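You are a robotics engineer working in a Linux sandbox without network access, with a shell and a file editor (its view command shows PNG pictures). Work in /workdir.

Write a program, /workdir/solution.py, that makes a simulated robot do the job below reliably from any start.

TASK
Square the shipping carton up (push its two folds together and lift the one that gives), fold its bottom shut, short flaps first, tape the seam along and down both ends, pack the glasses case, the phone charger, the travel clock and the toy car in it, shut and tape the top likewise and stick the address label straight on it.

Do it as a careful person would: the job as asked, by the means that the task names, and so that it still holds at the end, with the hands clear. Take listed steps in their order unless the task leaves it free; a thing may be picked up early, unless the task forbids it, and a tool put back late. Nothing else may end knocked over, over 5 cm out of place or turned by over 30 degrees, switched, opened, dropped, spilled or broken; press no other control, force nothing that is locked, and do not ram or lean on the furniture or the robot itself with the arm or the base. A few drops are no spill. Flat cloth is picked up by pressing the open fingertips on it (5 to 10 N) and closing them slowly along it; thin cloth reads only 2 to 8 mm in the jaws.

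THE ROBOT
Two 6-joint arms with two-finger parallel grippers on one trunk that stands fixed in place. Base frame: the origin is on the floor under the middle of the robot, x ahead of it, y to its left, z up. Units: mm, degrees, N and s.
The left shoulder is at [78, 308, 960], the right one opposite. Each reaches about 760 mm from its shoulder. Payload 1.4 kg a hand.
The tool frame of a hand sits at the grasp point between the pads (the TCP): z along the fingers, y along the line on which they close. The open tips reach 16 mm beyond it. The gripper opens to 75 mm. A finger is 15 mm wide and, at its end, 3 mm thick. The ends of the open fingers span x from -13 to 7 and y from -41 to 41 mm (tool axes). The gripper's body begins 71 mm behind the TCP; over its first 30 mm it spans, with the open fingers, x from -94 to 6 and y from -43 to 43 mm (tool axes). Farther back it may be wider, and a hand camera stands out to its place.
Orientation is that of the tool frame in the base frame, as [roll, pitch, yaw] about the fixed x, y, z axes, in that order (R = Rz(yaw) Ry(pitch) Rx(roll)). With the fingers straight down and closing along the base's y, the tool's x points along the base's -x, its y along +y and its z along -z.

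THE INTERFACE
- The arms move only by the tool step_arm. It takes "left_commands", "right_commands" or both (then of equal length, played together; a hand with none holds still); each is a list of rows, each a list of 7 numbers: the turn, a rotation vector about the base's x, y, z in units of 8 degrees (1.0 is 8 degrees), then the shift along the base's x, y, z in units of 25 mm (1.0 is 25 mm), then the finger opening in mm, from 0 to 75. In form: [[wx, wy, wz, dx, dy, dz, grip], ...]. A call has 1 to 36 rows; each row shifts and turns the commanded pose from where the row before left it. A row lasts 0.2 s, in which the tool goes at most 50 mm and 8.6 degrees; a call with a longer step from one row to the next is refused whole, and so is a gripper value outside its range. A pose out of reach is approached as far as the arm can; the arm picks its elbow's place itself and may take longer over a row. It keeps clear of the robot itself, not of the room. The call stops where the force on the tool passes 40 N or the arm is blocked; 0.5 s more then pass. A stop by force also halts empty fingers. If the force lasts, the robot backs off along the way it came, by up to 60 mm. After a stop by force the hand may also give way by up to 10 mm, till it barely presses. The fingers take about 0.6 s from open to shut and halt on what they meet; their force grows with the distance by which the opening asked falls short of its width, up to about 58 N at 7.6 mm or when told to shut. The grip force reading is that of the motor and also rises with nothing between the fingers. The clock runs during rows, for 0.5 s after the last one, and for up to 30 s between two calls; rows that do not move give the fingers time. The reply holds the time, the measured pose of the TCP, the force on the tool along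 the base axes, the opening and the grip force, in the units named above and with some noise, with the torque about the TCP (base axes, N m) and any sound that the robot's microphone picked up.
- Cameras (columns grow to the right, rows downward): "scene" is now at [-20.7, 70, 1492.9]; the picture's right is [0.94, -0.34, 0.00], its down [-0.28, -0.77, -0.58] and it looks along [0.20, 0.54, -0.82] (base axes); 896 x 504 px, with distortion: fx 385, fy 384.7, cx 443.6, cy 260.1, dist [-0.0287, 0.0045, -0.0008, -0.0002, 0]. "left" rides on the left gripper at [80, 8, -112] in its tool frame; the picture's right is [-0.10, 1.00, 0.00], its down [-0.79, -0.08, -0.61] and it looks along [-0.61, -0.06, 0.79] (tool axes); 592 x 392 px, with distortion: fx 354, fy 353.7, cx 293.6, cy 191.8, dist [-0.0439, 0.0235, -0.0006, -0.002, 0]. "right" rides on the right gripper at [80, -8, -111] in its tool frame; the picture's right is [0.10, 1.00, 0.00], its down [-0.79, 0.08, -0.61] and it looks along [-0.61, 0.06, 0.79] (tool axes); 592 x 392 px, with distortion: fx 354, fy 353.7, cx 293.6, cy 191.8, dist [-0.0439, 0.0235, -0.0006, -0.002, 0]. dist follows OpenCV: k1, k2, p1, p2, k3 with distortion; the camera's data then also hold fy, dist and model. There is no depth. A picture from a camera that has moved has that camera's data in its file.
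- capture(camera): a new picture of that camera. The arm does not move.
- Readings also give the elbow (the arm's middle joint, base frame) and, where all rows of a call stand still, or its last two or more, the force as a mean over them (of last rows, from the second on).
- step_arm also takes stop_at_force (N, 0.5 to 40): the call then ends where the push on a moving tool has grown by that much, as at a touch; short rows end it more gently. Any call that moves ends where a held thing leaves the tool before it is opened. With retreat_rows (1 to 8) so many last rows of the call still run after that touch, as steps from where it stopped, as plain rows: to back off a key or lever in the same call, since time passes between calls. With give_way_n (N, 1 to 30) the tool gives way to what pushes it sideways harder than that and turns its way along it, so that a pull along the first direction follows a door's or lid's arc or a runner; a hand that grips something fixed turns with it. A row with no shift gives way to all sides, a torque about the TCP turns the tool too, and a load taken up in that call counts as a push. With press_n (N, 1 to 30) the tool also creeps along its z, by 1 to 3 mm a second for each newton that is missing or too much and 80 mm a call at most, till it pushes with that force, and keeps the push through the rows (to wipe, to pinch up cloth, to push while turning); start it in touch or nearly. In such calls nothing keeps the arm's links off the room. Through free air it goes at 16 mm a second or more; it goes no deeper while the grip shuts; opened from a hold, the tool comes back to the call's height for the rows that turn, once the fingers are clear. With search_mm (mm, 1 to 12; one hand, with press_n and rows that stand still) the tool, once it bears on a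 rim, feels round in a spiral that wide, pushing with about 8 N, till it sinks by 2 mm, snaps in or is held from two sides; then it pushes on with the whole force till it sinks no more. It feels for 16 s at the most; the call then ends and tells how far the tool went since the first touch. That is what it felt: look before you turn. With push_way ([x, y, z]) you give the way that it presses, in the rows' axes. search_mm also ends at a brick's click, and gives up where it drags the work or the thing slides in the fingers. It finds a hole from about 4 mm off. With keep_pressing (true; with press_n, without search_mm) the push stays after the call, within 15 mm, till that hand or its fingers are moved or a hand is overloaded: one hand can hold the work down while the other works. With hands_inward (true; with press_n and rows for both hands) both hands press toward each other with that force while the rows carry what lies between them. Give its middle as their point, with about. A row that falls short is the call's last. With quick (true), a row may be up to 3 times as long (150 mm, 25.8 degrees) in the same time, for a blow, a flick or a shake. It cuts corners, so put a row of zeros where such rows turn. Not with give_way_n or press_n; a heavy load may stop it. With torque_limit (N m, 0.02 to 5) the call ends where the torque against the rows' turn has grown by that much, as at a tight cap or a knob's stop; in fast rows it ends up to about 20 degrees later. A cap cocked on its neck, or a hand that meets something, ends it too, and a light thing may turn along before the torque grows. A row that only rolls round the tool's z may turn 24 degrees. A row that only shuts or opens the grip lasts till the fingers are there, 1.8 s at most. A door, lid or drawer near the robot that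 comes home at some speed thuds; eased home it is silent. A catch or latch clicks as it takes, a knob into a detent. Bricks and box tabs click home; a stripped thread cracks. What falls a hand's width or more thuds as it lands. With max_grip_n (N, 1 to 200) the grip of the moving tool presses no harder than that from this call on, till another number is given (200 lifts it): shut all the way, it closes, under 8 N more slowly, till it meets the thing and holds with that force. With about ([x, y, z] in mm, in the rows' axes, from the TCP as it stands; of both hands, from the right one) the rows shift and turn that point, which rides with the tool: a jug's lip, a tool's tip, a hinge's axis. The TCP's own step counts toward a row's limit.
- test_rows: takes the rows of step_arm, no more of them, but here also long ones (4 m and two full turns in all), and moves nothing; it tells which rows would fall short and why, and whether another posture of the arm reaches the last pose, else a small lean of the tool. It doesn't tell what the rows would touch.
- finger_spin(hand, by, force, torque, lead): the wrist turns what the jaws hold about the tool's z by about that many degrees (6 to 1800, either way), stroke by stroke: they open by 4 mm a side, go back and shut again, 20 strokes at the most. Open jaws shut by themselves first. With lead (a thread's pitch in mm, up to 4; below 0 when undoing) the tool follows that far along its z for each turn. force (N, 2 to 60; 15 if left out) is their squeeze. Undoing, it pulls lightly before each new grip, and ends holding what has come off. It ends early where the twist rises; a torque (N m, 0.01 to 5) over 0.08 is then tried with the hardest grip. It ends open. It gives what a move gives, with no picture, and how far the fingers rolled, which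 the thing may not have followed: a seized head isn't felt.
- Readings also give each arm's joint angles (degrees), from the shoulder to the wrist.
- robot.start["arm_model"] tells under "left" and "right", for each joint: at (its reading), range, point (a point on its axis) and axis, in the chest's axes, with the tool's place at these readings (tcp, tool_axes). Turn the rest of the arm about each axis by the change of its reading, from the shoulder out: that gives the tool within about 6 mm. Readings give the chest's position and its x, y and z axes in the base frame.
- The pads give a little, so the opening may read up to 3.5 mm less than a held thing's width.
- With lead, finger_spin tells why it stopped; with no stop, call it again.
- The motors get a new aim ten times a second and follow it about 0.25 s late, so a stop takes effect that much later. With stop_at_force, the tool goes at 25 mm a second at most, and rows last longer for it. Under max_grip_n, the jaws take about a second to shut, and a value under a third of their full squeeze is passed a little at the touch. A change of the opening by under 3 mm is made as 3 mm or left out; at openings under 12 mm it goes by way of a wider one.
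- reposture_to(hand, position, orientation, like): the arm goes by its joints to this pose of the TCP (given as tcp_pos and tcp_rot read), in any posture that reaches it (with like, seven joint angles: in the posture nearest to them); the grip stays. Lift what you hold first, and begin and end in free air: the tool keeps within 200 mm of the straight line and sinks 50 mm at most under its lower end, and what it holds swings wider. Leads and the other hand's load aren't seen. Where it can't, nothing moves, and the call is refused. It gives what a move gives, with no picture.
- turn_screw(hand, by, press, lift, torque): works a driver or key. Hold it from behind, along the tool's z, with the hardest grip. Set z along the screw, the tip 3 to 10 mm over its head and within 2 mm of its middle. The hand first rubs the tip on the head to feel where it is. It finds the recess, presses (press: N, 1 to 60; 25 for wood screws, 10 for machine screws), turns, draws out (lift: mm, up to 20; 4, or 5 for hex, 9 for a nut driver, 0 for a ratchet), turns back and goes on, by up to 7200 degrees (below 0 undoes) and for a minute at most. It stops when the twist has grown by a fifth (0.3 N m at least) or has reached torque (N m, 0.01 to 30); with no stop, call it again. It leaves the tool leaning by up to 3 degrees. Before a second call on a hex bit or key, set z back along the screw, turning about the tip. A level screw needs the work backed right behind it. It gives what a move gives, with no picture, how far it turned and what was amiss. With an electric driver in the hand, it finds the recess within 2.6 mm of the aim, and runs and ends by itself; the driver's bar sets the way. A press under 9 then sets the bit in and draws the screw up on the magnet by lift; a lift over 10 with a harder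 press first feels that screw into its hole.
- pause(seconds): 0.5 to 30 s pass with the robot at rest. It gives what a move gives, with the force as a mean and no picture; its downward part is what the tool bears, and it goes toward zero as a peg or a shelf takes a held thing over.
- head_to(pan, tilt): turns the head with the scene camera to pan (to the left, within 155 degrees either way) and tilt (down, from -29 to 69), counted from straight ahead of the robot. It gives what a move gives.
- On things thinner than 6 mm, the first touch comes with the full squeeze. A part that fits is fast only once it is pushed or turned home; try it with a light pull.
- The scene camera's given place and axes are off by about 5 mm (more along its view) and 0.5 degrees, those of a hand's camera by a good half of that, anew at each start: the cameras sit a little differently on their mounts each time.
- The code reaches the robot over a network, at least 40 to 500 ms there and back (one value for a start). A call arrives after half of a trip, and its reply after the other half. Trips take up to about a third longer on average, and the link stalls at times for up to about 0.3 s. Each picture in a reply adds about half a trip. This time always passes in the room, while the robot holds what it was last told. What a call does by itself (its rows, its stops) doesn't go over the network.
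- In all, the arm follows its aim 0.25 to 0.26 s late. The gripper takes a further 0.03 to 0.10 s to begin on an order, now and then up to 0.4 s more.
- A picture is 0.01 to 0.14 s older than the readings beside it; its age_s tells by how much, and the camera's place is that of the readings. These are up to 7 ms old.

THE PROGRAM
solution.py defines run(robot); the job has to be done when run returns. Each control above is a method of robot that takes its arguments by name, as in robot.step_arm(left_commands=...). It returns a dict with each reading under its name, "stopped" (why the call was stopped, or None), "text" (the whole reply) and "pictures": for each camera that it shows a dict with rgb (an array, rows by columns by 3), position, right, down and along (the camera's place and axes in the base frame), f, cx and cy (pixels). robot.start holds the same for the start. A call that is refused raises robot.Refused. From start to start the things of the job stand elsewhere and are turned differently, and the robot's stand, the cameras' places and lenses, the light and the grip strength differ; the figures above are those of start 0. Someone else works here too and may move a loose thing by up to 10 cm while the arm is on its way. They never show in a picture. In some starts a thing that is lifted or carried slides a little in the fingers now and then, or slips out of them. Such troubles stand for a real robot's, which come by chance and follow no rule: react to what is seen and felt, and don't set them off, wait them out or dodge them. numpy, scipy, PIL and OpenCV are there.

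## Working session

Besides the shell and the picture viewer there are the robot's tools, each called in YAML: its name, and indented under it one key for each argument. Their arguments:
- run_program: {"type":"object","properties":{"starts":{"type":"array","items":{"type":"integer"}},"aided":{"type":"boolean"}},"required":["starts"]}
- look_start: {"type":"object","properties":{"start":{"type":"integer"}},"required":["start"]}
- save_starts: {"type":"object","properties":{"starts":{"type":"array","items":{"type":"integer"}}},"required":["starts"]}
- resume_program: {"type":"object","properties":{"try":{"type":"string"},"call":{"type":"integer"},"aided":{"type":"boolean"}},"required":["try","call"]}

Start 0 reads:
time_s: 0.0
left_tcp_pos: [312.1, 430.0, 981.1]
left_tcp_rot: [179.5, 0.0, -179.9]
left_force: [0.5, -0.8, 0.1]
left_wrist_torque: [-0.02, -0.02, -0.04]
left_width: 75.0
left_gripper_force: 0.1
left_joint angles: [-23.5, 11.0, 0.0, 92.3, 76.5, 90.5, -23.3]
left_elbow: [125.0, 327.9, 1219.0]
right_tcp_pos: [271.4, 24.5, 961.7]
right_tcp_rot: [179.9, 0.1, -179.8]
right_force: [-1.5, 0.5, 0.1]
right_wrist_torque: [-0.02, 0.03, -0.02]
right_width: 75.0
right_gripper_force: 0.1
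right_joint angles: [51.8, 32.3, 0.0, 67.1, 80.4, 90.1, 51.7]
right_elbow: [160.0, -173.0, 1182.9]
chest position: [-0.0, -0.1, 960.0]
chest axes: [[1.0, -0.0003, 0.0], [0.0003, 1.0, 0.0], [0.0, 0.0, 1.0]]
head pan, tilt: [70.2, 54.8]
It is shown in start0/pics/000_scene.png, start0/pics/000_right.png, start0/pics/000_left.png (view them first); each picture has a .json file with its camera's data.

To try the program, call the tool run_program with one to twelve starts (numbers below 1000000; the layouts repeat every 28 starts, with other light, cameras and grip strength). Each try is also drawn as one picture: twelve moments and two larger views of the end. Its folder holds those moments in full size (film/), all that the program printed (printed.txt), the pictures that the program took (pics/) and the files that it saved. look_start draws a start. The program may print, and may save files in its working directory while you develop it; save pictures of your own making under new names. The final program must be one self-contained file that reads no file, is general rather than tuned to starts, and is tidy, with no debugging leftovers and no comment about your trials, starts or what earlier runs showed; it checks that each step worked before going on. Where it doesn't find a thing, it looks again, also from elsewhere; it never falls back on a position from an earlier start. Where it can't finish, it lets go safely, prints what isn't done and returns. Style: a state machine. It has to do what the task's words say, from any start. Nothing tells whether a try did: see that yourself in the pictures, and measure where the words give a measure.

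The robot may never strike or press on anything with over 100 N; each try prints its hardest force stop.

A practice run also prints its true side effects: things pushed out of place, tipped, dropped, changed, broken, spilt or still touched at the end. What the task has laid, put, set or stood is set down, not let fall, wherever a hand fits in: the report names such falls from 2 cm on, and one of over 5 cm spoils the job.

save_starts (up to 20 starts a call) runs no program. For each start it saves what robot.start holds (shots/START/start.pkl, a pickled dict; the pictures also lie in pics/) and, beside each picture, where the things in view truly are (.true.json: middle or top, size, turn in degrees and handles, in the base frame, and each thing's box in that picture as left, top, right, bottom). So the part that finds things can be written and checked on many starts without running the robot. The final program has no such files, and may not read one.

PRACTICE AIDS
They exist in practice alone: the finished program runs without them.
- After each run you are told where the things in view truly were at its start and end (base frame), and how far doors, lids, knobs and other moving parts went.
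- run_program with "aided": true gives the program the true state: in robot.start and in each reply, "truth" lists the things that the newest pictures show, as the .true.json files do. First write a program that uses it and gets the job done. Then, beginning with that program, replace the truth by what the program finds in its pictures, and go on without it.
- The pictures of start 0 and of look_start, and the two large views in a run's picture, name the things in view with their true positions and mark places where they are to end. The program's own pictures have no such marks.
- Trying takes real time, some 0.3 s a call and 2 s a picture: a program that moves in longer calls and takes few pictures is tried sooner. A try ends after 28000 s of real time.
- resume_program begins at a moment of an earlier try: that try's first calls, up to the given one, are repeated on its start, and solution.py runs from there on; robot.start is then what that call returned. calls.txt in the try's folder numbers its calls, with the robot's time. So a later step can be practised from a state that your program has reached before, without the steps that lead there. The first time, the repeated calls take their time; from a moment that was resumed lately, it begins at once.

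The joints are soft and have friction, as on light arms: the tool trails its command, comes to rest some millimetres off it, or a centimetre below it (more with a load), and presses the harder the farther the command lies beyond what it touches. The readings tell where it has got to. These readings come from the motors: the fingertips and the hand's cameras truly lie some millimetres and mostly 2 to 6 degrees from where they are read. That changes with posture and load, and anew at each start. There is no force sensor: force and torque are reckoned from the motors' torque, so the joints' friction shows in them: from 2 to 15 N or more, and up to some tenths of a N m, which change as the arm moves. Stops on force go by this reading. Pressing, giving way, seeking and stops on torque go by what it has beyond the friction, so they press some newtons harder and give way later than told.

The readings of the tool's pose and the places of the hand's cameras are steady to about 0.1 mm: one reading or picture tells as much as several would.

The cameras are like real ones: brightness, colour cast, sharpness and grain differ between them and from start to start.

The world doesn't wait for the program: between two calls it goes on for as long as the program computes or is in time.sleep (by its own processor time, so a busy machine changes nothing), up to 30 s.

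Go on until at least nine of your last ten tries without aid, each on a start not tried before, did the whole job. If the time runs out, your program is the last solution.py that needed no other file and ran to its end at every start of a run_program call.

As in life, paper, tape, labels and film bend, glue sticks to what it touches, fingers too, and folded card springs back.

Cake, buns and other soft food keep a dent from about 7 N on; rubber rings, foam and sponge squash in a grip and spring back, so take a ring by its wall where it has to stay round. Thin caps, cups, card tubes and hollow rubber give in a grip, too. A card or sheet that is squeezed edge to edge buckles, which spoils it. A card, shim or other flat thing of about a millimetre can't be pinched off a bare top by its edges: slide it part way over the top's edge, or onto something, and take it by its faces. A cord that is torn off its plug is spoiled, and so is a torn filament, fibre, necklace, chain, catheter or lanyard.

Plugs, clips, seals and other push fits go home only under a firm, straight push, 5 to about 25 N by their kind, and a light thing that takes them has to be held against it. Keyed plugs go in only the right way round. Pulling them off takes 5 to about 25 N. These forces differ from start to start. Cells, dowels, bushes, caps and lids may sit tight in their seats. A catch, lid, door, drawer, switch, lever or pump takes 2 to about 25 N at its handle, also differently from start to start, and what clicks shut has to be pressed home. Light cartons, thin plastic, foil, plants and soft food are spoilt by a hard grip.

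```bash
cd /workdir; ls -laR . | head -50; nproc; free -g; python3 --version
```

```text
.:
total 16
drwxr-xr-x  4 agent agent 4096 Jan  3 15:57 .
drwxr-xr-x 22 root  root  4096 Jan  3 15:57 ..
drwxr-xr-x  2 agent agent 4096 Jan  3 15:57 pics
drwxr-xr-x  3 agent agent 4096 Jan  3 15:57 start0

./pics:
total 8
drwxr-xr-x 2 agent agent 4096 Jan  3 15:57 .
drwxr-xr-x 4 agent agent 4096 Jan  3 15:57 ..

./start0:
total 12
drwxr-xr-x 3 agent agent 4096 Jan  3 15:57 .
drwxr-xr-x 4 agent agent 4096 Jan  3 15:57 ..
drwxr-xr-x 2 agent agent 4096 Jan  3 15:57 pics

./start0/pics:
total 1204
drwxr-xr-x 2 agent agent   4096 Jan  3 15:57 .
drwxr-xr-x 3 agent agent   4096 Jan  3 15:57 ..
-rw-r--r-- 1 agent agent    273 Jan  1  1970 000_left.json
-rw-r--r-- 1 agent agent 300686 Jan  1  1970 000_left.png
-rw-r--r-- 1 agent agent    271 Jan  1  1970 000_right.json
-rw-r--r-- 1 agent agent 289165 Jan  1  1970 000_right.png
-rw-r--r-- 1 agent agent    274 Jan  1  1970 000_scene.json
-rw-r--r-- 1 agent agent 618071 Jan  1  1970 000_scene.png
2
               total        used        free      shared  buff/cache   available
Mem:               3           0           3           0           0           3
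Swap:              0           0           0
Python 3.13.15
```

View /workdir/start0/pics/000_scene.png

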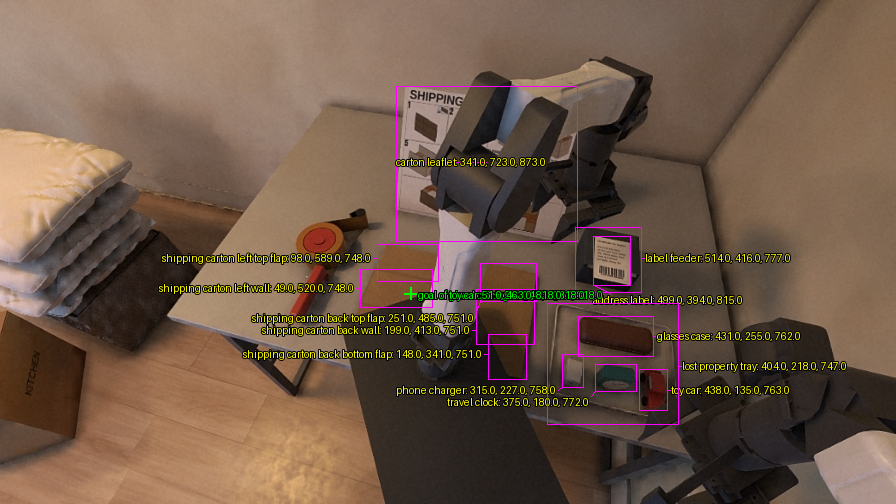

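View /workdir/start0/pics/000_right.png

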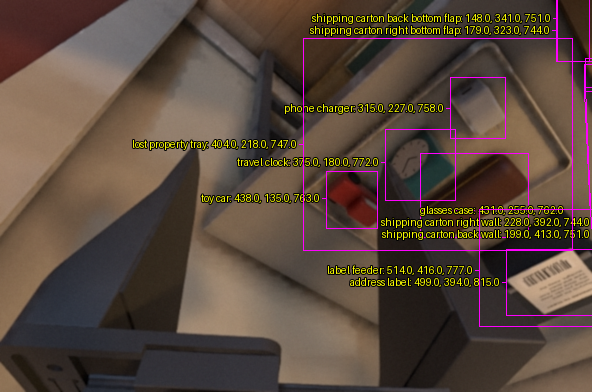

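View /workdir/start0/pics/000_left.png

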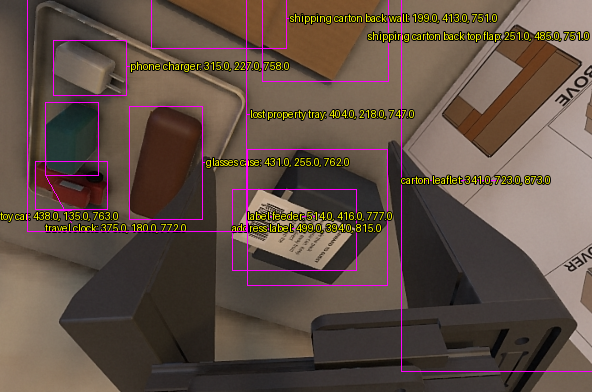

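save_starts:
  starts: [0,1,2,3,4,5,6,7,8,9,10,11,12,13]

```text
shots/0: start.pkl, pics/000_scene.true.json, pics/000_right.true.json, pics/000_left.true.json
shots/1: start.pkl, pics/000_scene.true.json, pics/000_right.true.json, pics/000_left.true.json
shots/2: start.pkl, pics/000_scene.true.json, pics/000_right.true.json, pics/000_left.true.json
shots/3: start.pkl, pics/000_scene.true.json, pics/000_right.true.json, pics/000_left.true.json
shots/4: start.pkl, pics/000_scene.true.json, pics/000_right.true.json, pics/000_left.true.json
shots/5: start.pkl, pics/000_scene.true.json, pics/000_right.true.json, pics/000_left.true.json
shots/6: start.pkl, pics/000_scene.true.json, pics/000_right.true.json, pics/000_left.true.json
shots/7: start.pkl, pics/000_scene.true.json, pics/000_right.true.json, pics/000_left.true.json
shots/8: start.pkl, pics/000_scene.true.json, pics/000_right.true.json, pics/000_left.true.json
shots/9: start.pkl, pics/000_scene.true.json, pics/000_right.true.json, pics/000_left.true.json
shots/10: start.pkl, pics/000_scene.true.json, pics/000_right.true.json, pics/000_left.true.json
shots/11: start.pkl, pics/000_scene.true.json, pics/000_right.true.json, pics/000_left.true.json
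shots/12: start.pkl, pics/000_scene.true.json, pics/000_right.true.json, pics/000_left.true.json
shots/13: start.pkl, pics/000_scene.true.json, pics/000_right.true.json, pics/000_left.true.json
```

```bash
cd /workdir; cat start0/pics/*.json; python3 -c "
import numpy, scipy, cv2, PIL; print(numpy.__version__, scipy.__version__, cv2.__version__, PIL.__version__)"; pip list 2>/dev/null
```

```text
{"position": [232.0, 437.1, 1092.6], "right": [0.0935, 0.9956, 0.009], "down": [0.7874, -0.0795, 0.6113], "along": [0.6093, -0.05, -0.7913], "f": 354.0, "cx": 293.6, "cy": 191.8, "fy": 353.7, "dist": [-0.0439, 0.0235, -0.0006, -0.002, 0], "model": "radial", "age_s": 0.012}{"position": [191.3, 15.3, 1072.9], "right": [-0.1016, 0.9949, 0.0004], "down": [0.7856, 0.08, 0.6136], "along": [0.6104, 0.0627, -0.7896], "f": 354.0, "cx": 293.6, "cy": 191.8, "fy": 353.7, "dist": [-0.0439, 0.0235, -0.0006, -0.002, 0], "model": "radial", "age_s": 0.02}{"position": [-20.7, 70.0, 1492.9], "right": [0.9407, -0.3393, 0.0], "down": [-0.2774, -0.769, -0.5759], "along": [0.1954, 0.5418, -0.8175], "f": 385.0, "cx": 443.6, "cy": 260.1, "fy": 384.7, "dist": [-0.0287, 0.0045, -0.0008, -0.0002, 0], "model": "radial", "age_s": 0.029}2.3.5 1.16.1 4.12.0 12.3.0
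```

```bash
cd /workdir; ls -R shots/0; python3 -c "
import json
d=json.load(open('shots/0/pics/000_scene.true.json'))
print(json.dumps(d,indent=None)[:10000])
import pickle
s=pickle.load(open('shots/0/start.pkl','rb'))
for k,v in s.items():
    if k=='pictures':
        for c,p in v.items():
            print(c,{kk:(vv if kk!='rgb' else vv.shape) for kk,vv in p.items()})
    else: print(k,v)
"
```

```text
shots/0:
pics
start.pkl

shots/0/pics:
000_left.json
000_left.png
000_left.true.json
000_right.json
000_right.png
000_right.true.json
000_scene.json
000_scene.png
000_scene.true.json
{"time_s": 0.0, "things": [{"name": "glasses case", "centre": [431.0, 255.0, 762.0], "size": [145.0, 54.0, 36.0], "yaw": -33.0, "tilt": 0, "foot_top_z": [744.0, 780.0], "box": [578, 316, 653, 356]}, {"name": "shipping carton inside", "top": [51.0, 463.0, 818.0], "size": [208.0, 138.0], "yaw": -35.0}, {"name": "phone charger", "centre": [315.0, 227.0, 758.0], "size": [30.0, 59.0, 28.0], "yaw": -39.0, "tilt": 0, "foot_top_z": [744.0, 772.0], "box": [562, 354, 583, 387]}, {"name": "travel clock", "centre": [375.0, 180.0, 772.0], "size": [56.0, 28.0, 56.0], "yaw": -30.0, "tilt": 0, "foot_top_z": [744.0, 800.0], "box": [595, 364, 636, 391]}, {"name": "toy car", "centre": [438.0, 135.0, 763.0], "size": [40.0, 76.0, 38.0], "yaw": -32.0, "tilt": 0, "foot_top_z": [744.0, 782.0], "box": [639, 369, 667, 410]}, {"name": "address label", "centre": [499.0, 394.0, 815.0], "size": [76.0, 114.0, 0.0], "yaw": -35.0, "tilt": 0, "foot_top_z": [814.0, 816.0], "box": [593, 236, 630, 285]}, {"name": "shipping carton back top flap", "centre": [251.0, 485.0, 751.0], "handles": [[268.0, 510.0, 751.0]], "moves": "turns", "axis": [-0.81, 0.58, 0.0], "pivot": [229.0, 454.0, 751.0], "now": 0.0, "shut_open": [90.0, 0.0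], "box": [480, 263, 536, 301]}, {"name": "shipping carton right wall", "centre": [228.0, 392.0, 744.0], "moves": "turns", "axis": [-0.58, -0.81, 0.0], "pivot": [167.0, 436.0, 743.0], "now": 2.0, "shut_open": [90.0, 0.0]}, {"name": "shipping carton back wall", "centre": [199.0, 413.0, 751.0], "moves": "turns", "axis": [-0.58, -0.81, 0.0], "pivot": [289.0, 349.0, 749.0], "now": 178.0, "shut_open": [90.0, 0.0], "box": [476, 289, 534, 344]}, {"name": "label feeder", "centre": [514.0, 416.0, 777.0], "size": [120.0, 118.0, 75.0], "yaw": -35.0, "tilt": 0, "foot_top_z": [740.0, 815.0], "box": [575, 227, 641, 292]}, {"name": "shipping carton right bottom flap", "centre": [179.0, 323.0, 744.0], "handles": [[142.0, 313.0, 744.0]], "moves": "turns", "axis": [-0.81, 0.58, -0.03], "pivot": [201.0, 354.0, 744.0], "now": -0.0, "shut_open": [90.0, 0.0]}, {"name": "shipping carton back bottom flap", "centre": [148.0, 341.0, 751.0], "handles": [[160.0, 296.0, 751.0]], "moves": "turns", "axis": [0.81, -0.58, 0.0], "pivot": [170.0, 372.0, 751.0], "now": 0.0, "shut_open": [90.0, 0.0], "box": [488, 334, 526, 379]}, {"name": "lost property tray", "centre": [404.0, 218.0, 747.0], "size": [240.0, 200.0, 14.0], "yaw": -35.0, "tilt": 0, "foot_top_z": [740.0, 754.0], "box": [547, 303, 678, 424]}, {"name": "carton leaflet", "centre": [341.0, 723.0, 873.0], "size": [420.0, 193.0, 265.0], "yaw": -35.0, "tilt": 0, "foot_top_z": [740.0, 1005.0], "box": [396, 86, 577, 241]}, {"name": "shipping carton left top flap", "centre": [98.0, 589.0, 748.0], "handles": [[115.0, 614.0, 748.0]], "moves": "turns", "axis": [-0.81, 0.58, -0.03], "pivot": [76.0, 558.0, 748.0], "now": 0.0, "shut_open": [90.0, 0.0], "box": [377, 244, 438, 281]}, {"name": "shipping carton left wall", "centre": [49.0, 520.0, 748.0], "moves":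 "turns", "axis": [-0.58, -0.81, 0.0], "pivot": [110.0, 477.0, 749.0], "now": 2.0, "shut_open": [90.0, 0.0], "box": [360, 269, 432, 307]}]}
stopped None
text time_s: 0.0
left_tcp_pos: [312.1, 430.0, 981.1]
left_tcp_rot: [179.5, 0.0, -179.9]
left_force: [0.5, -0.8, 0.1]
left_wrist_torque: [-0.02, -0.02, -0.04]
left_width: 75.0
left_gripper_force: 0.1
left_joint angles: [-23.5, 11.0, 0.0, 92.3, 76.5, 90.5, -23.3]
left_elbow: [125.0, 327.9, 1219.0]
right_tcp_pos: [271.4, 24.5, 961.7]
right_tcp_rot: [179.9, 0.1, -179.8]
right_force: [-1.5, 0.5, 0.1]
right_wrist_torque: [-0.02, 0.03, -0.02]
right_width: 75.0
right_gripper_force: 0.1
right_joint angles: [51.8, 32.3, 0.0, 67.1, 80.4, 90.1, 51.7]
right_elbow: [160.0, -173.0, 1182.9]
chest position: [-0.0, -0.1, 960.0]
chest axes: [[1.0, -0.0003, 0.0], [0.0003, 1.0, 0.0], [0.0, 0.0, 1.0]]
head pan, tilt: [70.2, 54.8]
time_s 0.0
left_tcp_pos [312.1, 430.0, 981.1]
left_tcp_rot [179.5, 0.0, -179.9]
left_force [0.5, -0.8, 0.1]
left_wrist_torque [-0.02, -0.02, -0.04]
left_width 75.0
left_gripper_force 0.1
left_joint angles [-23.5, 11.0, 0.0, 92.3, 76.5, 90.5, -23.3]
left_elbow [125.0, 327.9, 1219.0]
right_tcp_pos [271.4, 24.5, 961.7]
right_tcp_rot [179.9, 0.1, -179.8]
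right_force [-1.5, 0.5, 0.1]
right_wrist_torque [-0.02, 0.03, -0.02]
right_width 75.0
right_gripper_force 0.1
right_joint angles [51.8, 32.3, 0.0, 67.1, 80.4, 90.1, 51.7]
right_elbow [160.0, -173.0, 1182.9]
chest position [-0.0, -0.1, 960.0]
chest axes [[1.0, -0.0003, 0.0], [0.0003, 1.0, 0.0], [0.0, 0.0, 1.0]]
head pan, tilt [70.2, 54.8]
scene {'position': array([ -20.7,   70. , 1492.9]), 'right': array([ 0.9407, -0.3393,  0.    ]), 'down': array([-0.2774, -0.769 , -0.5759]), 'along': array([ 0.1954,  0.5418, -0.8175]), 'f': 385.0, 'cx': 443.6, 'cy': 260.1, 'fy': 384.7, 'dist': array([-0.0287,  0.0045, -0.0008, -0.0002,  0.    ]), 'model': 'radial', 'age_s': 0.029, 'rgb': (504, 896, 3)}
right {'position': array([ 191.3,   15.3, 1072.9]), 'right': array([-1.016e-01,  9.949e-01,  4.000e-04]), 'down': array([0.7856, 0.08  , 0.6136]), 'along': array([ 0.6104,  0.0627, -0.7896]), 'f': 354.0, 'cx': 293.6, 'cy': 191.8, 'fy': 353.7, 'dist': array([-0.0439,  0.0235, -0.0006, -0.002 ,  0.    ]), 'model': 'radial', 'age_s': 0.02, 'rgb': (392, 592, 3)}
left {'position': array([ 232. ,  437.1, 1092.6]), 'right': array([0.0935, 0.9956, 0.009 ]), 'down': array([ 0.7874, -0.0795,  0.6113]), 'along': array([ 0.6093, -0.05  , -0.7913]), 'f': 354.0, 'cx': 293.6, 'cy': 191.8, 'fy': 353.7, 'dist': array([-0.0439,  0.0235, -0.0006, -0.002 ,  0.    ]), 'model': 'radial', 'age_s': 0.012, 'rgb': (392, 592, 3)}
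arm_model {'left': {'at': [-23.5, 10.97, 0.0, 92.33, 76.48, 90.5, -23.35], 'range': [[-148.0, 173.0], [-88.0, 118.0], [0.0, 0.0], [2.0, 175.0], [-88.0, 88.0], [2.0, 178.0], [-118.0, 118.0]], 'point': [[60.0, 300.0, -40.9], [78.4, 308.0, 0.0], [78.4, 308.0, 0.0], [124.4, 328.0, 259.2], [355.7, 428.6, 261.2], [392.2, 444.5, 187.4], [356.0, 429.1, 151.9]], 'axis': [[0.0, 0.0, -1.0], [-0.3988, 0.917, 0.0], [0.0, 0.0, 0.0], [-0.3988, 0.917, 0.0], [-0.3988, 0.917, 0.0], [0.917, 0.3988, 0.0039], [-0.0001, -0.0095, 1.0]], 'slides': [False, False, False, False, False, False, False], 'tcp': [312.0, 430.2, 20.9], 'tool_axes': [[-1.0, -0.0028, -0.0002], [-0.0028, 1.0, 0.0095], [0.0001, 0.0095, -1.0]]}, 'right': {'at': [51.82, 32.32, 0.0, 67.11, 80.45, 90.06, 51.66], 'range': [[-148.0, 173.0], [-88.0, 118.0], [0.0, 0.0], [2.0, 175.0], [-88.0, 88.0], [2.0, 178.0], [-118.0, 118.0]], 'point': [[60.0, -300.0, -40.9], [72.3, -284.3, 0.0], [72.3, -284.3, 0.0], [159.6, -173.3, 223.1], [315.0, 24.4, 242.2], [339.6, 55.6, 168.2], [315.2, 24.6, 132.9]], 'axis': [[0.0, 0.0, 1.0], [-0.7861, 0.6181, 0.0], [0.0, 0.0, 0.0], [-0.7861, 0.6181, 0.0], [-0.7861, 0.6181, 0.0], [-0.6181, -0.7861, -0.0021], [0.0022, 0.001, -1.0]], 'slides': [False, False, False, False, False, False, False], 'tcp': [271.5, 24.6, 1.8], 'tool_axes': [[-1.0, -0.003, -0.0022], [-0.003, 1.0, 0.001], [0.0022, 0.001, -1.0]]}}
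```

save_starts:
  starts: [14,15,16,17,18,19,20,21,22,23,24,25,26,27]

```text
shots/14: start.pkl, pics/000_scene.true.json, pics/000_right.true.json, pics/000_left.true.json
shots/15: start.pkl, pics/000_scene.true.json, pics/000_right.true.json, pics/000_left.true.json
shots/16: start.pkl, pics/000_scene.true.json, pics/000_right.true.json, pics/000_left.true.json
shots/17: start.pkl, pics/000_scene.true.json, pics/000_right.true.json, pics/000_left.true.json
shots/18: start.pkl, pics/000_scene.true.json, pics/000_right.true.json, pics/000_left.true.json
shots/19: start.pkl, pics/000_scene.true.json, pics/000_right.true.json, pics/000_left.true.json
shots/20: start.pkl, pics/000_scene.true.json, pics/000_right.true.json, pics/000_left.true.json
shots/21: start.pkl, pics/000_scene.true.json, pics/000_right.true.json, pics/000_left.true.json
shots/22: start.pkl, pics/000_scene.true.json, pics/000_right.true.json, pics/000_left.true.json
shots/23: start.pkl, pics/000_scene.true.json, pics/000_right.true.json, pics/000_left.true.json
shots/24: start.pkl, pics/000_scene.true.json, pics/000_right.true.json, pics/000_left.true.json
shots/25: start.pkl, pics/000_scene.true.json, pics/000_right.true.json, pics/000_left.true.json
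shots/26: start.pkl, pics/000_scene.true.json, pics/000_right.true.json, pics/000_left.true.json
shots/27: start.pkl, pics/000_scene.true.json, pics/000_right.true.json, pics/000_left.true.json
```

```bash
cd /workdir; python3 -c "
from PIL import Image
import numpy as np
for g in range(4):
    W=Image.new('RGB',(896*2,504*4))
    for i in range(8):
        s=g*8+i
        if s>27: break
        W.paste(Image.open(f'shots/{s}/pics/000_scene.png'),((i%2)*896,(i//2)*504))
    W.save(f'pics/mont{g}.png')
"
python3 -c "
import json,pickle
for s in range(28):
    th={}
    for c in ['scene','left','right']:
        for t in json.load(open(f'/workdir/shots/{s}/pics/000_{c}.true.json'))['things']:
            th[t['name']]=t
    st=pickle.load(open(f'/workdir/shots/{s}/start.pkl','rb'))
    print('==',s,st['left_tcp_pos'],st['right_tcp_pos'],st['chest position'],st['head pan, tilt'])
    for n,t in sorted(th.items()):
        if 'flap' in n or 'wall' in n: continue
        print('   ',n,t.get('centre',t.get('top')),t.get('size'),t.get('yaw'),t.get('foot_top_z'))
"
```

```text
== 0 [312.1, 430.0, 981.1] [271.4, 24.5, 961.7] [-0.0, -0.1, 960.0] [70.2, 54.8]
    address label [499.0, 394.0, 815.0] [76.0, 114.0, 0.0] -35.0 [814.0, 816.0]
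    carton leaflet [341.0, 723.0, 873.0] [420.0, 193.0, 265.0] -35.0 [740.0, 1005.0]
    glasses case [431.0, 255.0, 762.0] [145.0, 54.0, 36.0] -33.0 [744.0, 780.0]
    label feeder [514.0, 416.0, 777.0] [120.0, 118.0, 75.0] -35.0 [740.0, 815.0]
    lost property tray [404.0, 218.0, 747.0] [240.0, 200.0, 14.0] -35.0 [740.0, 754.0]
    phone charger [315.0, 227.0, 758.0] [30.0, 59.0, 28.0] -39.0 [744.0, 772.0]
    shipping carton inside [51.0, 463.0, 818.0] [208.0, 138.0] -35.0 None
    toy car [438.0, 135.0, 763.0] [40.0, 76.0, 38.0] -32.0 [744.0, 782.0]
    travel clock [375.0, 180.0, 772.0] [56.0, 28.0, 56.0] -30.0 [744.0, 800.0]
== 1 [270.5, -26.7, 963.2] [334.0, -418.1, 960.7] [0.2, 0.1, 960.1] [-20.5, 62.4]
    address label [446.0, -502.0, 815.0] [76.0, 114.0, 0.0] -124.0 [814.0, 816.0]
    glasses case [306.0, -437.0, 762.0] [145.0, 54.0, 36.0] -122.0 [744.0, 780.0]
    label feeder [468.0, -516.0, 777.0] [120.0, 118.0, 75.0] -124.0 [740.0, 815.0]
    lost property tray [267.0, -412.0, 747.0] [240.0, 200.0, 14.0] -124.0 [740.0, 754.0]
    phone charger [274.0, -322.0, 758.0] [30.0, 59.0, 28.0] -128.0 [744.0, 772.0]
    shipping carton inside [504.0, -52.0, 818.0] [208.0, 138.0] -124.0 None
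    toy car [185.0, -448.0, 763.0] [40.0, 76.0, 38.0] -121.0 [744.0, 782.0]
    travel clock [229.0, -383.0, 772.0] [56.0, 28.0, 56.0] -119.0 [744.0, 800.0]
== 2 [261.7, 76.2, 986.7] [345.2, -188.3, 960.7] [-0.1, 0.1, 959.8] [-2.4, 57.5]
    address label [767.0, -206.0, 815.0] [76.0, 114.0, 0.0] -73.0 [814.0, 816.0]
    glasses case [618.0, -253.0, 762.0] [145.0, 54.0, 36.0] -74.0 [744.0, 780.0]
    lost property tray [573.0, -264.0, 747.0] [240.0, 200.0, 14.0] -76.0 [740.0, 754.0]
    phone charger [511.0, -200.0, 758.0] [30.0, 59.0, 28.0] -80.0 [744.0, 772.0]
    shipping carton [483.0, 195.0, 742.0] [220.0, 101.0, 4.0] -57.0 [740.0, 743.0]
    toy car [546.0, -350.0, 763.0] [40.0, 76.0, 38.0] -73.0 [744.0, 782.0]
    travel clock [526.0, -274.0, 772.0] [56.0, 28.0, 56.0] -71.0 [744.0, 800.0]
== 3 [309.6, 121.7, 962.1] [327.9, -218.8, 983.0] [0.0, -0.1, 960.0] [-4.1, 53.6]
    address label [600.0, -232.0, 815.0] [76.0, 114.0, 0.0] -75.0 [814.0, 816.0]
    glasses case [478.0, -279.0, 762.0] [145.0, 54.0, 36.0] -87.0 [744.0, 780.0]
    lost property tray [432.0, -280.0, 747.0] [240.0, 200.0, 14.0] -89.0 [740.0, 754.0]
    phone charger [386.0, -203.0, 758.0] [30.0, 59.0, 28.0] -93.0 [744.0, 772.0]
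    shipping carton [470.0, 129.0, 742.0] [220.0, 101.0, 4.0] -112.0 [740.0, 743.0]
    shipping carton inside [429.0, 145.0, 818.0] [208.0, 138.0] -112.0 None
    toy car [385.0, -356.0, 763.0] [40.0, 76.0, 38.0] -86.0 [744.0, 782.0]
    travel clock [383.0, -278.0, 772.0] [56.0, 28.0, 56.0] -84.0 [744.0, 800.0]
== 4 [361.2, 220.9, 960.3] [269.3, -38.5, 961.7] [-0.2, 0.1, 959.9] [4.1, 48.5]
    address label [754.0, -11.0, 815.0] [76.0, 114.0, 0.0] -55.0 [814.0, 816.0]
    glasses case [625.0, -87.0, 762.0] [145.0, 54.0, 36.0] -50.0 [744.0, 780.0]
    phone charger [506.0, -83.0, 758.0] [30.0, 59.0, 28.0] -56.0 [744.0, 772.0]
    shipping carton [363.0, 254.0, 742.0] [220.0, 101.0, 4.0] -48.0 [740.0, 743.0]
    shipping carton inside [330.0, 224.0, 818.0] [208.0, 138.0] -48.0 None
    toy car [598.0, -205.0, 763.0] [40.0, 76.0, 38.0] -49.0 [744.0, 782.0]
    travel clock [550.0, -144.0, 772.0] [56.0, 28.0, 56.0] -47.0 [744.0, 800.0]
== 5 [268.5, 36.6, 960.7] [314.9, -283.7, 959.9] [-0.1, -0.1, 959.9] [-17.4, 65.3]
    address label [496.0, -348.0, 815.0] [76.0, 114.0, 0.0] -104.0 [814.0, 816.0]
    glasses case [234.0, -360.0, 762.0] [145.0, 54.0, 36.0] 92.0 [744.0, 780.0]
    label feeder [521.0, -354.0, 777.0] [120.0, 118.0, 75.0] -104.0 [740.0, 815.0]
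    lost property tray [280.0, -361.0, 747.0] [240.0, 200.0, 14.0] 90.0 [740.0, 754.0]
    phone charger [324.0, -438.0, 758.0] [30.0, 59.0, 28.0] 86.0 [744.0, 772.0]
    shipping carton [440.0, 84.0, 742.0] [220.0, 101.0, 4.0] -104.0 [740.0, 743.0]
    toy car [328.0, -285.0, 763.0] [40.0, 76.0, 38.0] 93.0 [744.0, 782.0]
    travel clock [328.0, -363.0, 772.0] [56.0, 28.0, 56.0] 95.0 [744.0, 800.0]
== 6 [271.5, 32.4, 996.1] [324.1, -224.4, 990.8] [-0.0, -0.0, 960.0] [-21.1, 53.6]
    address label [718.0, -343.0, 815.0] [76.0, 114.0, 0.0] -68.0 [814.0, 816.0]
    glasses case [545.0, -399.0, 762.0] [145.0, 54.0, 36.0] -113.0 [744.0, 780.0]
    lost property tray [503.0, -380.0, 747.0] [240.0, 200.0, 14.0] -115.0 [740.0, 754.0]
    phone charger [496.0, -291.0, 758.0] [30.0, 59.0, 28.0] -119.0 [744.0, 772.0]
    shipping carton inside [483.0, 43.0, 818.0] [208.0, 138.0] -101.0 None
    toy car [427.0, -428.0, 763.0] [40.0, 76.0, 38.0] -112.0 [744.0, 782.0]
    travel clock [461.0, -358.0, 772.0] [56.0, 28.0, 56.0] -110.0 [744.0, 800.0]
== 7 [339.0, 197.1, 959.6] [311.0, -119.3, 960.7] [-0.0, -0.1, 959.9] [11.3, 56.4]
    address label [732.0, -202.0, 815.0] [76.0, 114.0, 0.0] -65.0 [814.0, 816.0]
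    glasses case [507.0, -178.0, 762.0] [145.0, 54.0, 36.0] 102.0 [744.0, 780.0]
    lost property tray [553.0, -170.0, 747.0] [240.0, 200.0, 14.0] 100.0 [740.0, 754.0]
    phone charger [610.0, -239.0, 758.0] [30.0, 59.0, 28.0] 96.0 [744.0, 772.0]
    shipping carton [499.0, 232.0, 742.0] [220.0, 101.0, 4.0] -80.0 [740.0, 743.0]
    shipping carton inside [455.0, 224.0, 818.0] [208.0, 138.0] -80.0 None
    toy car [587.0, -87.0, 763.0] [40.0, 76.0, 38.0] 103.0 [744.0, 782.0]
    travel clock [600.0, -164.0, 772.0] [56.0, 28.0, 56.0] 105.0 [744.0, 800.0]
== 8 [303.5, 134.8, 1001.3] [303.4, -137.0, 995.0] [-0.0, -0.0, 959.9] [9.7, 49.3]
    address label [702.0, -152.0, 815.0] [76.0, 114.0, 0.0] -78.0 [814.0, 816.0]
    glasses case [516.0, -234.0, 762.0] [145.0, 54.0, 36.0] 29.0 [744.0, 780.0]
    lost property tray [537.0, -275.0, 747.0] [240.0, 200.0, 14.0] 27.0 [740.0, 754.0]
    phone charger [488.0, -350.0, 758.0] [30.0, 59.0, 28.0] 23.0 [744.0, 772.0]
    shipping carton [462.0, 203.0, 742.0] [220.0, 101.0, 4.0] -75.0 [740.0, 743.0]
    shipping carton inside [419.0, 192.0, 818.0] [208.0, 138.0] -75.0 None
    toy car [626.0, -284.0, 763.0] [40.0, 76.0, 38.0] 30.0 [744.0, 782.0]
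    travel clock [557.0, -319.0, 772.0] [56.0, 28.0, 56.0] 32.0 [744.0, 800.0]
== 9 [304.2, 133.6, 1013.8] [317.5, -99.3, 961.4] [0.2, 0.0, 960.1] [-0.4, 55.7]
    address label [604.0, -231.0, 815.0] [76.0, 114.0, 0.0] -71.0 [814.0, 816.0]
    glasses case [465.0, -183.0, 762.0] [145.0, 54.0, 36.0] -84.0 [744.0, 780.0]
    label feeder [628.0, -223.0, 777.0] [120.0, 118.0, 75.0] -71.0 [740.0, 815.0]
    lost property tray [419.0, -186.0, 747.0] [240.0, 200.0, 14.0] -86.0 [740.0, 754.0]
    phone charger [369.0, -113.0, 758.0] [30.0, 59.0, 28.0] -90.0 [744.0, 772.0]
    toy car [377.0, -266.0, 763.0] [40.0, 76.0, 38.0] -83.0 [744.0, 782.0]
    travel clock [371.0, -188.0, 772.0] [56.0, 28.0, 56.0] -81.0 [744.0, 800.0]
== 10 [272.7, 30.0, 961.5] [310.9, -242.4, 960.5] [-0.1, -0.1, 959.9] [-9.5, 57.6]
    address label [580.0, -325.0, 815.0] [76.0, 114.0, 0.0] -82.0 [814.0, 816.0]
    glasses case [438.0, -317.0, 762.0] [145.0, 54.0, 36.0] -81.0 [744.0, 780.0]
    label feeder [606.0, -322.0, 777.0] [120.0, 118.0, 75.0] -82.0 [740.0, 815.0]
    lost property tray [392.0, -323.0, 747.0] [240.0, 200.0, 14.0] -83.0 [740.0, 754.0]
    phone charger [338.0, -251.0, 758.0] [30.0, 59.0, 28.0] -87.0 [744.0, 772.0]
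    shipping carton inside [457.0, 83.0, 818.0] [208.0, 138.0] -96.0 None
    toy car [354.0, -404.0, 763.0] [40.0, 76.0, 38.0] -80.0 [744.0, 782.0]
    travel clock [344.0, -327.0, 772.0] [56.0, 28.0, 56.0] -78.0 [744.0, 800.0]
== 11 [305.8, 138.4, 983.2] [363.5, -211.2, 960.9] [0.1, 0.1, 960.0] [-3.2, 51.6]
    address label [741.0, -232.0, 815.0] [76.0, 114.0, 0.0] -79.0 [814.0, 816.0]
    glasses case [596.0, -256.0, 762.0] [145.0, 54.0, 36.0] -63.0 [744.0, 780.0]
    lost property tray [555.0, -276.0, 747.0] [240.0, 200.0, 14.0] -65.0 [740.0, 754.0]
    phone charger [482.0, -224.0, 758.0] [30.0, 59.0, 28.0] -69.0 [744.0, 772.0]
    shipping carton [526.0, 170.0, 742.0] [220.0, 101.0, 4.0] -94.0 [740.0, 743.0]
    shipping carton inside [481.0, 174.0, 818.0] [208.0, 138.0] -94.0 None
    toy car [543.0, -365.0, 763.0] [40.0, 76.0, 38.0] -62.0 [744.0, 782.0]
    travel clock [510.0, -294.0, 772.0] [56.0, 28.0, 56.0] -60.0 [744.0, 800.0]
== 12 [274.3, 6.3, 961.9] [363.6, -260.2, 960.9] [-0.1, 0.0, 960.1] [-16.8, 56.9]
    address label [554.0, -431.0, 815.0] [76.0, 114.0, 0.0] -96.0 [814.0, 816.0]
    glasses case [432.0, -372.0, 762.0] [145.0, 54.0, 36.0] -94.0 [744.0, 780.0]
    label feeder [580.0, -434.0, 777.0] [120.0, 118.0, 75.0] -96.0 [740.0, 815.0]
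    lost property tray [386.0, -367.0, 747.0] [240.0, 200.0, 14.0] -96.0 [740.0, 754.0]
    phone charger [350.0, -285.0, 758.0] [30.0, 59.0, 28.0] -100.0 [744.0, 772.0]
    shipping carton inside [429.0, 78.0, 818.0] [208.0, 138.0] -117.0 None
    toy car [330.0, -437.0, 763.0] [40.0, 76.0, 38.0] -93.0 [744.0, 782.0]
    travel clock [339.0, -360.0, 772.0] [56.0, 28.0, 56.0] -91.0 [744.0, 800.0]
== 13 [268.4, 45.0, 961.6] [196.0, -517.4, 959.5] [0.1, 0.0, 960.2] [-27.0, 61.3]
    address label [490.0, -402.0, 815.0] [76.0, 114.0, 0.0] -94.0 [814.0, 816.0]
    glasses case [209.0, -406.0, 762.0] [145.0, 54.0, 36.0] 87.0 [744.0, 780.0]
    lost property tray [255.0, -410.0, 747.0] [240.0, 200.0, 14.0] 85.0 [740.0, 754.0]
    phone charger [293.0, -491.0, 758.0] [30.0, 59.0, 28.0] 81.0 [744.0, 772.0]
    shipping carton inside [389.0, 117.0, 818.0] [208.0, 138.0] -126.0 None
    toy car [309.0, -338.0, 763.0] [40.0, 76.0, 38.0] 88.0 [744.0, 782.0]
    travel clock [303.0, -416.0, 772.0] [56.0, 28.0, 56.0] 90.0 [744.0, 800.0]
== 14 [355.6, 226.6, 962.0] [319.8, -89.5, 962.5] [0.3, 0.1, 959.9] [5.6, 54.8]
    address label [684.0, -139.0, 815.0] [76.0, 114.0, 0.0] -106.0 [814.0, 816.0]
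    glasses case [553.0, -133.0, 762.0] [145.0, 54.0, 36.0] -78.0 [744.0, 780.0]
    phone charger [450.0, -73.0, 758.0] [30.0, 59.0, 28.0] -84.0 [744.0, 772.0]
    shipping carton [425.0, 262.0, 742.0] [220.0, 101.0, 4.0] -93.0 [740.0, 743.0]
    shipping carton inside [381.0, 265.0, 818.0] [208.0, 138.0] -93.0 None
    toy car [474.0, -225.0, 763.0] [40.0, 76.0, 38.0] -77.0 [744.0, 782.0]
    travel clock [460.0, -148.0, 772.0] [56.0, 28.0, 56.0] -75.0 [744.0, 800.0]
== 15 [253.7, 97.8, 1013.9] [318.7, -100.5, 961.9] [-0.1, 0.1, 959.9] [1.0, 55.9]
    address label [714.0, -111.0, 815.0] [76.0, 114.0, 0.0] -48.0 [814.0, 816.0]
    glasses case [446.0, -167.0, 762.0] [145.0, 54.0, 36.0] 96.0 [744.0, 780.0]
    lost property tray [492.0, -164.0, 747.0] [240.0, 200.0, 14.0] 94.0 [740.0, 754.0]
    phone charger [541.0, -239.0, 758.0] [30.0, 59.0, 28.0] 90.0 [744.0, 772.0]
    shipping carton [429.0, 206.0, 742.0] [220.0, 101.0, 4.0] 14.0 [740.0, 743.0]
    shipping carton inside [440.0, 163.0, 818.0] [208.0, 138.0] 14.0 None
    toy car [535.0, -86.0, 763.0] [40.0, 76.0, 38.0] 97.0 [744.0, 782.0]
    travel clock [540.0, -163.0, 772.0] [56.0, 28.0, 56.0] 99.0 [744.0, 800.0]
== 16 [290.3, 167.9, 1011.0] [269.1, -47.2, 960.4] [-0.0, -0.0, 960.0] [2.5, 57.4]
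    glasses case [534.0, -170.0, 762.0] [145.0, 54.0, 36.0] -78.0 [744.0, 780.0]
    lost property tray [489.0, -177.0, 747.0] [240.0, 200.0, 14.0] -80.0 [740.0, 754.0]
    phone charger [432.0, -108.0, 758.0] [30.0, 59.0, 28.0] -84.0 [744.0, 772.0]
    red tape gun [342.0, 538.0, 769.0] [307.0, 125.0, 58.0] 4.0 [740.0, 798.0]
    shipping carton [359.0, 252.0, 742.0] [220.0, 101.0, 4.0] -77.0 [740.0, 743.0]
    shipping carton inside [316.0, 242.0, 818.0] [208.0, 138.0] -77.0 None
    toy car [454.0, -260.0, 763.0] [40.0, 76.0, 38.0] -77.0 [744.0, 782.0]
    travel clock [441.0, -183.0, 772.0] [56.0, 28.0, 56.0] -75.0 [744.0, 800.0]
== 17 [274.0, 10.7, 962.7] [295.1, -387.6, 981.6] [0.1, 0.0, 959.9] [-25.4, 56.0]
    address label [574.0, -423.0, 815.0] [76.0, 114.0, 0.0] -84.0 [814.0, 816.0]
    glasses case [363.0, -372.0, 762.0] [145.0, 54.0, 36.0] 3.0 [744.0, 780.0]
    label feeder [600.0, -420.0, 777.0] [120.0, 118.0, 75.0] -84.0 [740.0, 815.0]
    lost property tray [364.0, -418.0, 747.0] [240.0, 200.0, 14.0] 1.0 [740.0, 754.0]
    phone charger [288.0, -465.0, 758.0] [30.0, 59.0, 28.0] -3.0 [744.0, 772.0]
    shipping carton [499.0, 9.0, 742.0] [220.0, 101.0, 4.0] -78.0 [740.0, 743.0]
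    shipping carton inside [455.0, -1.0, 818.0] [208.0, 138.0] -78.0 None
    toy car [441.0, -465.0, 763.0] [40.0, 76.0, 38.0] 4.0 [744.0, 782.0]
    travel clock [363.0, -466.0, 772.0] [56.0, 28.0, 56.0] 6.0 [744.0, 800.0]
== 18 [318.9, 103.5, 960.4] [261.6, -468.1, 1023.0] [0.0, 0.0, 960.3] [-1.6, 57.3]
    address label [725.0, -243.0, 815.0] [76.0, 114.0, 0.0] -56.0 [814.0, 816.0]
    glasses case [569.0, -282.0, 762.0] [145.0, 54.0, 36.0] -95.0 [744.0, 780.0]
    phone charger [488.0, -195.0, 758.0] [30.0, 59.0, 28.0] -101.0 [744.0, 772.0]
    shipping carton [489.0, 204.0, 742.0] [220.0, 101.0, 4.0] -94.0 [740.0, 743.0]
    toy car [467.0, -347.0, 763.0] [40.0, 76.0, 38.0] -94.0 [744.0, 782.0]
    travel clock [476.0, -270.0, 772.0] [56.0, 28.0, 56.0] -92.0 [744.0, 800.0]
== 19 [312.5, 114.2, 987.1] [304.6, -133.7, 960.3] [0.1, 0.2, 960.1] [2.1, 51.8]
    glasses case [472.0, -229.0, 762.0] [145.0, 54.0, 36.0] 90.0 [744.0, 780.0]
    lost property tray [517.0, -230.0, 747.0] [240.0, 200.0, 14.0] 88.0 [740.0, 754.0]
    phone charger [559.0, -309.0, 758.0] [30.0, 59.0, 28.0] 84.0 [744.0, 772.0]
    shipping carton inside [492.0, 222.0, 818.0] [208.0, 138.0] -94.0 None
    toy car [568.0, -156.0, 763.0] [40.0, 76.0, 38.0] 91.0 [744.0, 782.0]
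    travel clock [565.0, -234.0, 772.0] [56.0, 28.0, 56.0] 93.0 [744.0, 800.0]
== 20 [271.2, 20.4, 989.5] [323.6, -224.6, 1009.9] [0.1, -0.1, 960.2] [-19.1, 55.2]
    address label [596.0, -297.0, 815.0] [76.0, 114.0, 0.0] -96.0 [814.0, 816.0]
    glasses case [382.0, -348.0, 762.0] [145.0, 54.0, 36.0] 86.0 [744.0, 780.0]
    label feeder [621.0, -300.0, 777.0] [120.0, 118.0, 75.0] -96.0 [740.0, 815.0]
    lost property tray [428.0, -353.0, 747.0] [240.0, 200.0, 14.0] 84.0 [740.0, 754.0]
    phone charger [464.0, -435.0, 758.0] [30.0, 59.0, 28.0] 80.0 [744.0, 772.0]
    shipping carton inside [502.0, 72.0, 818.0] [208.0, 138.0] -103.0 None
    toy car [483.0, -282.0, 763.0] [40.0, 76.0, 38.0] 87.0 [744.0, 782.0]
    travel clock [475.0, -360.0, 772.0] [56.0, 28.0, 56.0] 89.0 [744.0, 800.0]
== 21 [331.9, 217.6, 960.1] [319.0, -92.2, 961.0] [0.1, -0.1, 959.8] [-4.6, 55.3]
    address label [703.0, -145.0, 815.0] [76.0, 114.0, 0.0] -53.0 [814.0, 816.0]
    glasses case [469.0, -222.0, 762.0] [145.0, 54.0, 36.0] 93.0 [744.0, 780.0]
    phone charger [561.0, -297.0, 758.0] [30.0, 59.0, 28.0] 87.0 [744.0, 772.0]
    shipping carton [459.0, 247.0, 742.0] [220.0, 101.0, 4.0] -89.0 [740.0, 743.0]
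    shipping carton inside [415.0, 246.0, 818.0] [208.0, 138.0] -89.0 None
    toy car [561.0, -143.0, 763.0] [40.0, 76.0, 38.0] 94.0 [744.0, 782.0]
    travel clock [563.0, -221.0, 772.0] [56.0, 28.0, 56.0] 96.0 [744.0, 800.0]
== 22 [268.3, -43.4, 963.3] [158.5, -549.3, 959.4] [0.1, -0.2, 959.9] [-45.7, 61.4]
    address label [446.0, -522.0, 815.0] [76.0, 114.0, 0.0] -99.0 [814.0, 816.0]
    glasses case [277.0, -572.0, 762.0] [145.0, 54.0, 36.0] -120.0 [744.0, 780.0]
    lost property tray [238.0, -547.0, 747.0] [240.0, 200.0, 14.0] -122.0 [740.0, 754.0]
    phone charger [241.0, -458.0, 758.0] [30.0, 59.0, 28.0] -126.0 [744.0, 772.0]
    shipping carton [383.0, -57.0, 742.0] [220.0, 101.0, 4.0] -102.0 [740.0, 743.0]
    shipping carton inside [339.0, -48.0, 818.0] [208.0, 138.0] -102.0 None
    toy car [157.0, -586.0, 763.0] [40.0, 76.0, 38.0] -119.0 [744.0, 782.0]
    travel clock [198.0, -520.0, 772.0] [56.0, 28.0, 56.0] -117.0 [744.0, 800.0]
== 23 [270.4, -28.7, 963.1] [285.8, -386.5, 959.7] [-0.0, -0.2, 959.9] [-21.7, 54.2]
    address label [401.0, -494.0, 815.0] [76.0, 114.0, 0.0] -124.0 [814.0, 816.0]
    glasses case [279.0, -450.0, 762.0] [145.0, 54.0, 36.0] -112.0 [744.0, 780.0]
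    label feeder [423.0, -509.0, 777.0] [120.0, 118.0, 75.0] -124.0 [740.0, 815.0]
    lost property tray [237.0, -431.0, 747.0] [240.0, 200.0, 14.0] -114.0 [740.0, 754.0]
    phone charger [227.0, -342.0, 758.0] [30.0, 59.0, 28.0] -118.0 [744.0, 772.0]
    shipping carton inside [460.0, -45.0, 818.0] [208.0, 138.0] -124.0 None
    toy car [162.0, -481.0, 763.0] [40.0, 76.0, 38.0] -111.0 [744.0, 782.0]
    travel clock [193.0, -410.0, 772.0] [56.0, 28.0, 56.0] -109.0 [744.0, 800.0]
== 24 [323.9, 224.4, 1010.4] [267.7, -54.2, 960.5] [0.1, 0.1, 959.9] [10.9, 54.2]
    address label [679.0, -130.0, 815.0] [76.0, 114.0, 0.0] -95.0 [814.0, 816.0]
    glasses case [530.0, -142.0, 762.0] [145.0, 54.0, 36.0] -77.0 [744.0, 780.0]
    lost property tray [484.0, -150.0, 747.0] [240.0, 200.0, 14.0] -79.0 [740.0, 754.0]
    phone charger [426.0, -83.0, 758.0] [30.0, 59.0, 28.0] -83.0 [744.0, 772.0]
    red tape gun [357.0, 476.0, 769.0] [307.0, 125.0, 58.0] 6.0 [740.0, 798.0]
    shipping carton inside [318.0, 207.0, 818.0] [208.0, 138.0] -71.0 None
    toy car [451.0, -234.0, 763.0] [40.0, 76.0, 38.0] -76.0 [744.0, 782.0]
    travel clock [437.0, -157.0, 772.0] [56.0, 28.0, 56.0] -74.0 [744.0, 800.0]
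== 25 [273.6, 12.8, 961.8] [250.2, -302.0, 959.4] [-0.1, 0.0, 960.0] [-8.8, 61.2]
    address label [560.0, -439.0, 815.0] [76.0, 114.0, 0.0] -79.0 [814.0, 816.0]
    glasses case [390.0, -398.0, 762.0] [145.0, 54.0, 36.0] -99.0 [744.0, 780.0]
    lost property tray [345.0, -389.0, 747.0] [240.0, 200.0, 14.0] -101.0 [740.0, 754.0]
    phone charger [315.0, -305.0, 758.0] [30.0, 59.0, 28.0] -105.0 [744.0, 772.0]
    shipping carton [493.0, -20.0, 742.0] [220.0, 101.0, 4.0] -96.0 [740.0, 743.0]
    shipping carton inside [448.0, -16.0, 818.0] [208.0, 138.0] -96.0 None
    toy car [283.0, -455.0, 763.0] [40.0, 76.0, 38.0] -98.0 [744.0, 782.0]
    travel clock [298.0, -378.0, 772.0] [56.0, 28.0, 56.0] -96.0 [744.0, 800.0]
== 26 [271.6, 34.0, 999.1] [320.0, -295.5, 983.6] [0.0, -0.1, 960.2] [-25.5, 54.8]
    address label [665.0, -358.0, 815.0] [76.0, 114.0, 0.0] -101.0 [814.0, 816.0]
    glasses case [486.0, -403.0, 762.0] [145.0, 54.0, 36.0] -73.0 [744.0, 780.0]
    lost property tray [442.0, -415.0, 747.0] [240.0, 200.0, 14.0] -75.0 [740.0, 754.0]
    phone charger [379.0, -351.0, 758.0] [30.0, 59.0, 28.0] -79.0 [744.0, 772.0]
    shipping carton [520.0, 21.0, 742.0] [220.0, 101.0, 4.0] -94.0 [740.0, 743.0]
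    shipping carton inside [475.0, 25.0, 818.0] [208.0, 138.0] -94.0 None
    toy car [415.0, -500.0, 763.0] [40.0, 76.0, 38.0] -72.0 [744.0, 782.0]
    travel clock [395.0, -425.0, 772.0] [56.0, 28.0, 56.0] -70.0 [744.0, 800.0]
== 27 [273.9, 6.9, 962.8] [346.2, -315.9, 962.0] [0.1, 0.0, 959.9] [-14.6, 60.8]
    address label [514.0, -417.0, 815.0] [76.0, 114.0, 0.0] -96.0 [814.0, 816.0]
    glasses case [306.0, -433.0, 762.0] [145.0, 54.0, 36.0] 170.0 [744.0, 780.0]
    label feeder [540.0, -420.0, 777.0] [120.0, 118.0, 75.0] -96.0 [740.0, 815.0]
    lost property tray [316.0, -388.0, 747.0] [240.0, 200.0, 14.0] 168.0 [740.0, 754.0]
    phone charger [401.0, -361.0, 758.0] [30.0, 59.0, 28.0] 164.0 [744.0, 772.0]
    shipping carton [448.0, 25.0, 742.0] [220.0, 101.0, 4.0] -88.0 [740.0, 743.0]
    shipping carton inside [404.0, 24.0, 818.0] [208.0, 138.0] -88.0 None
    toy car [252.0, -325.0, 763.0] [40.0, 76.0, 38.0] 171.0 [744.0, 782.0]
    travel clock [328.0, -342.0, 772.0] [56.0, 28.0, 56.0] 173.0 [744.0, 800.0]
```

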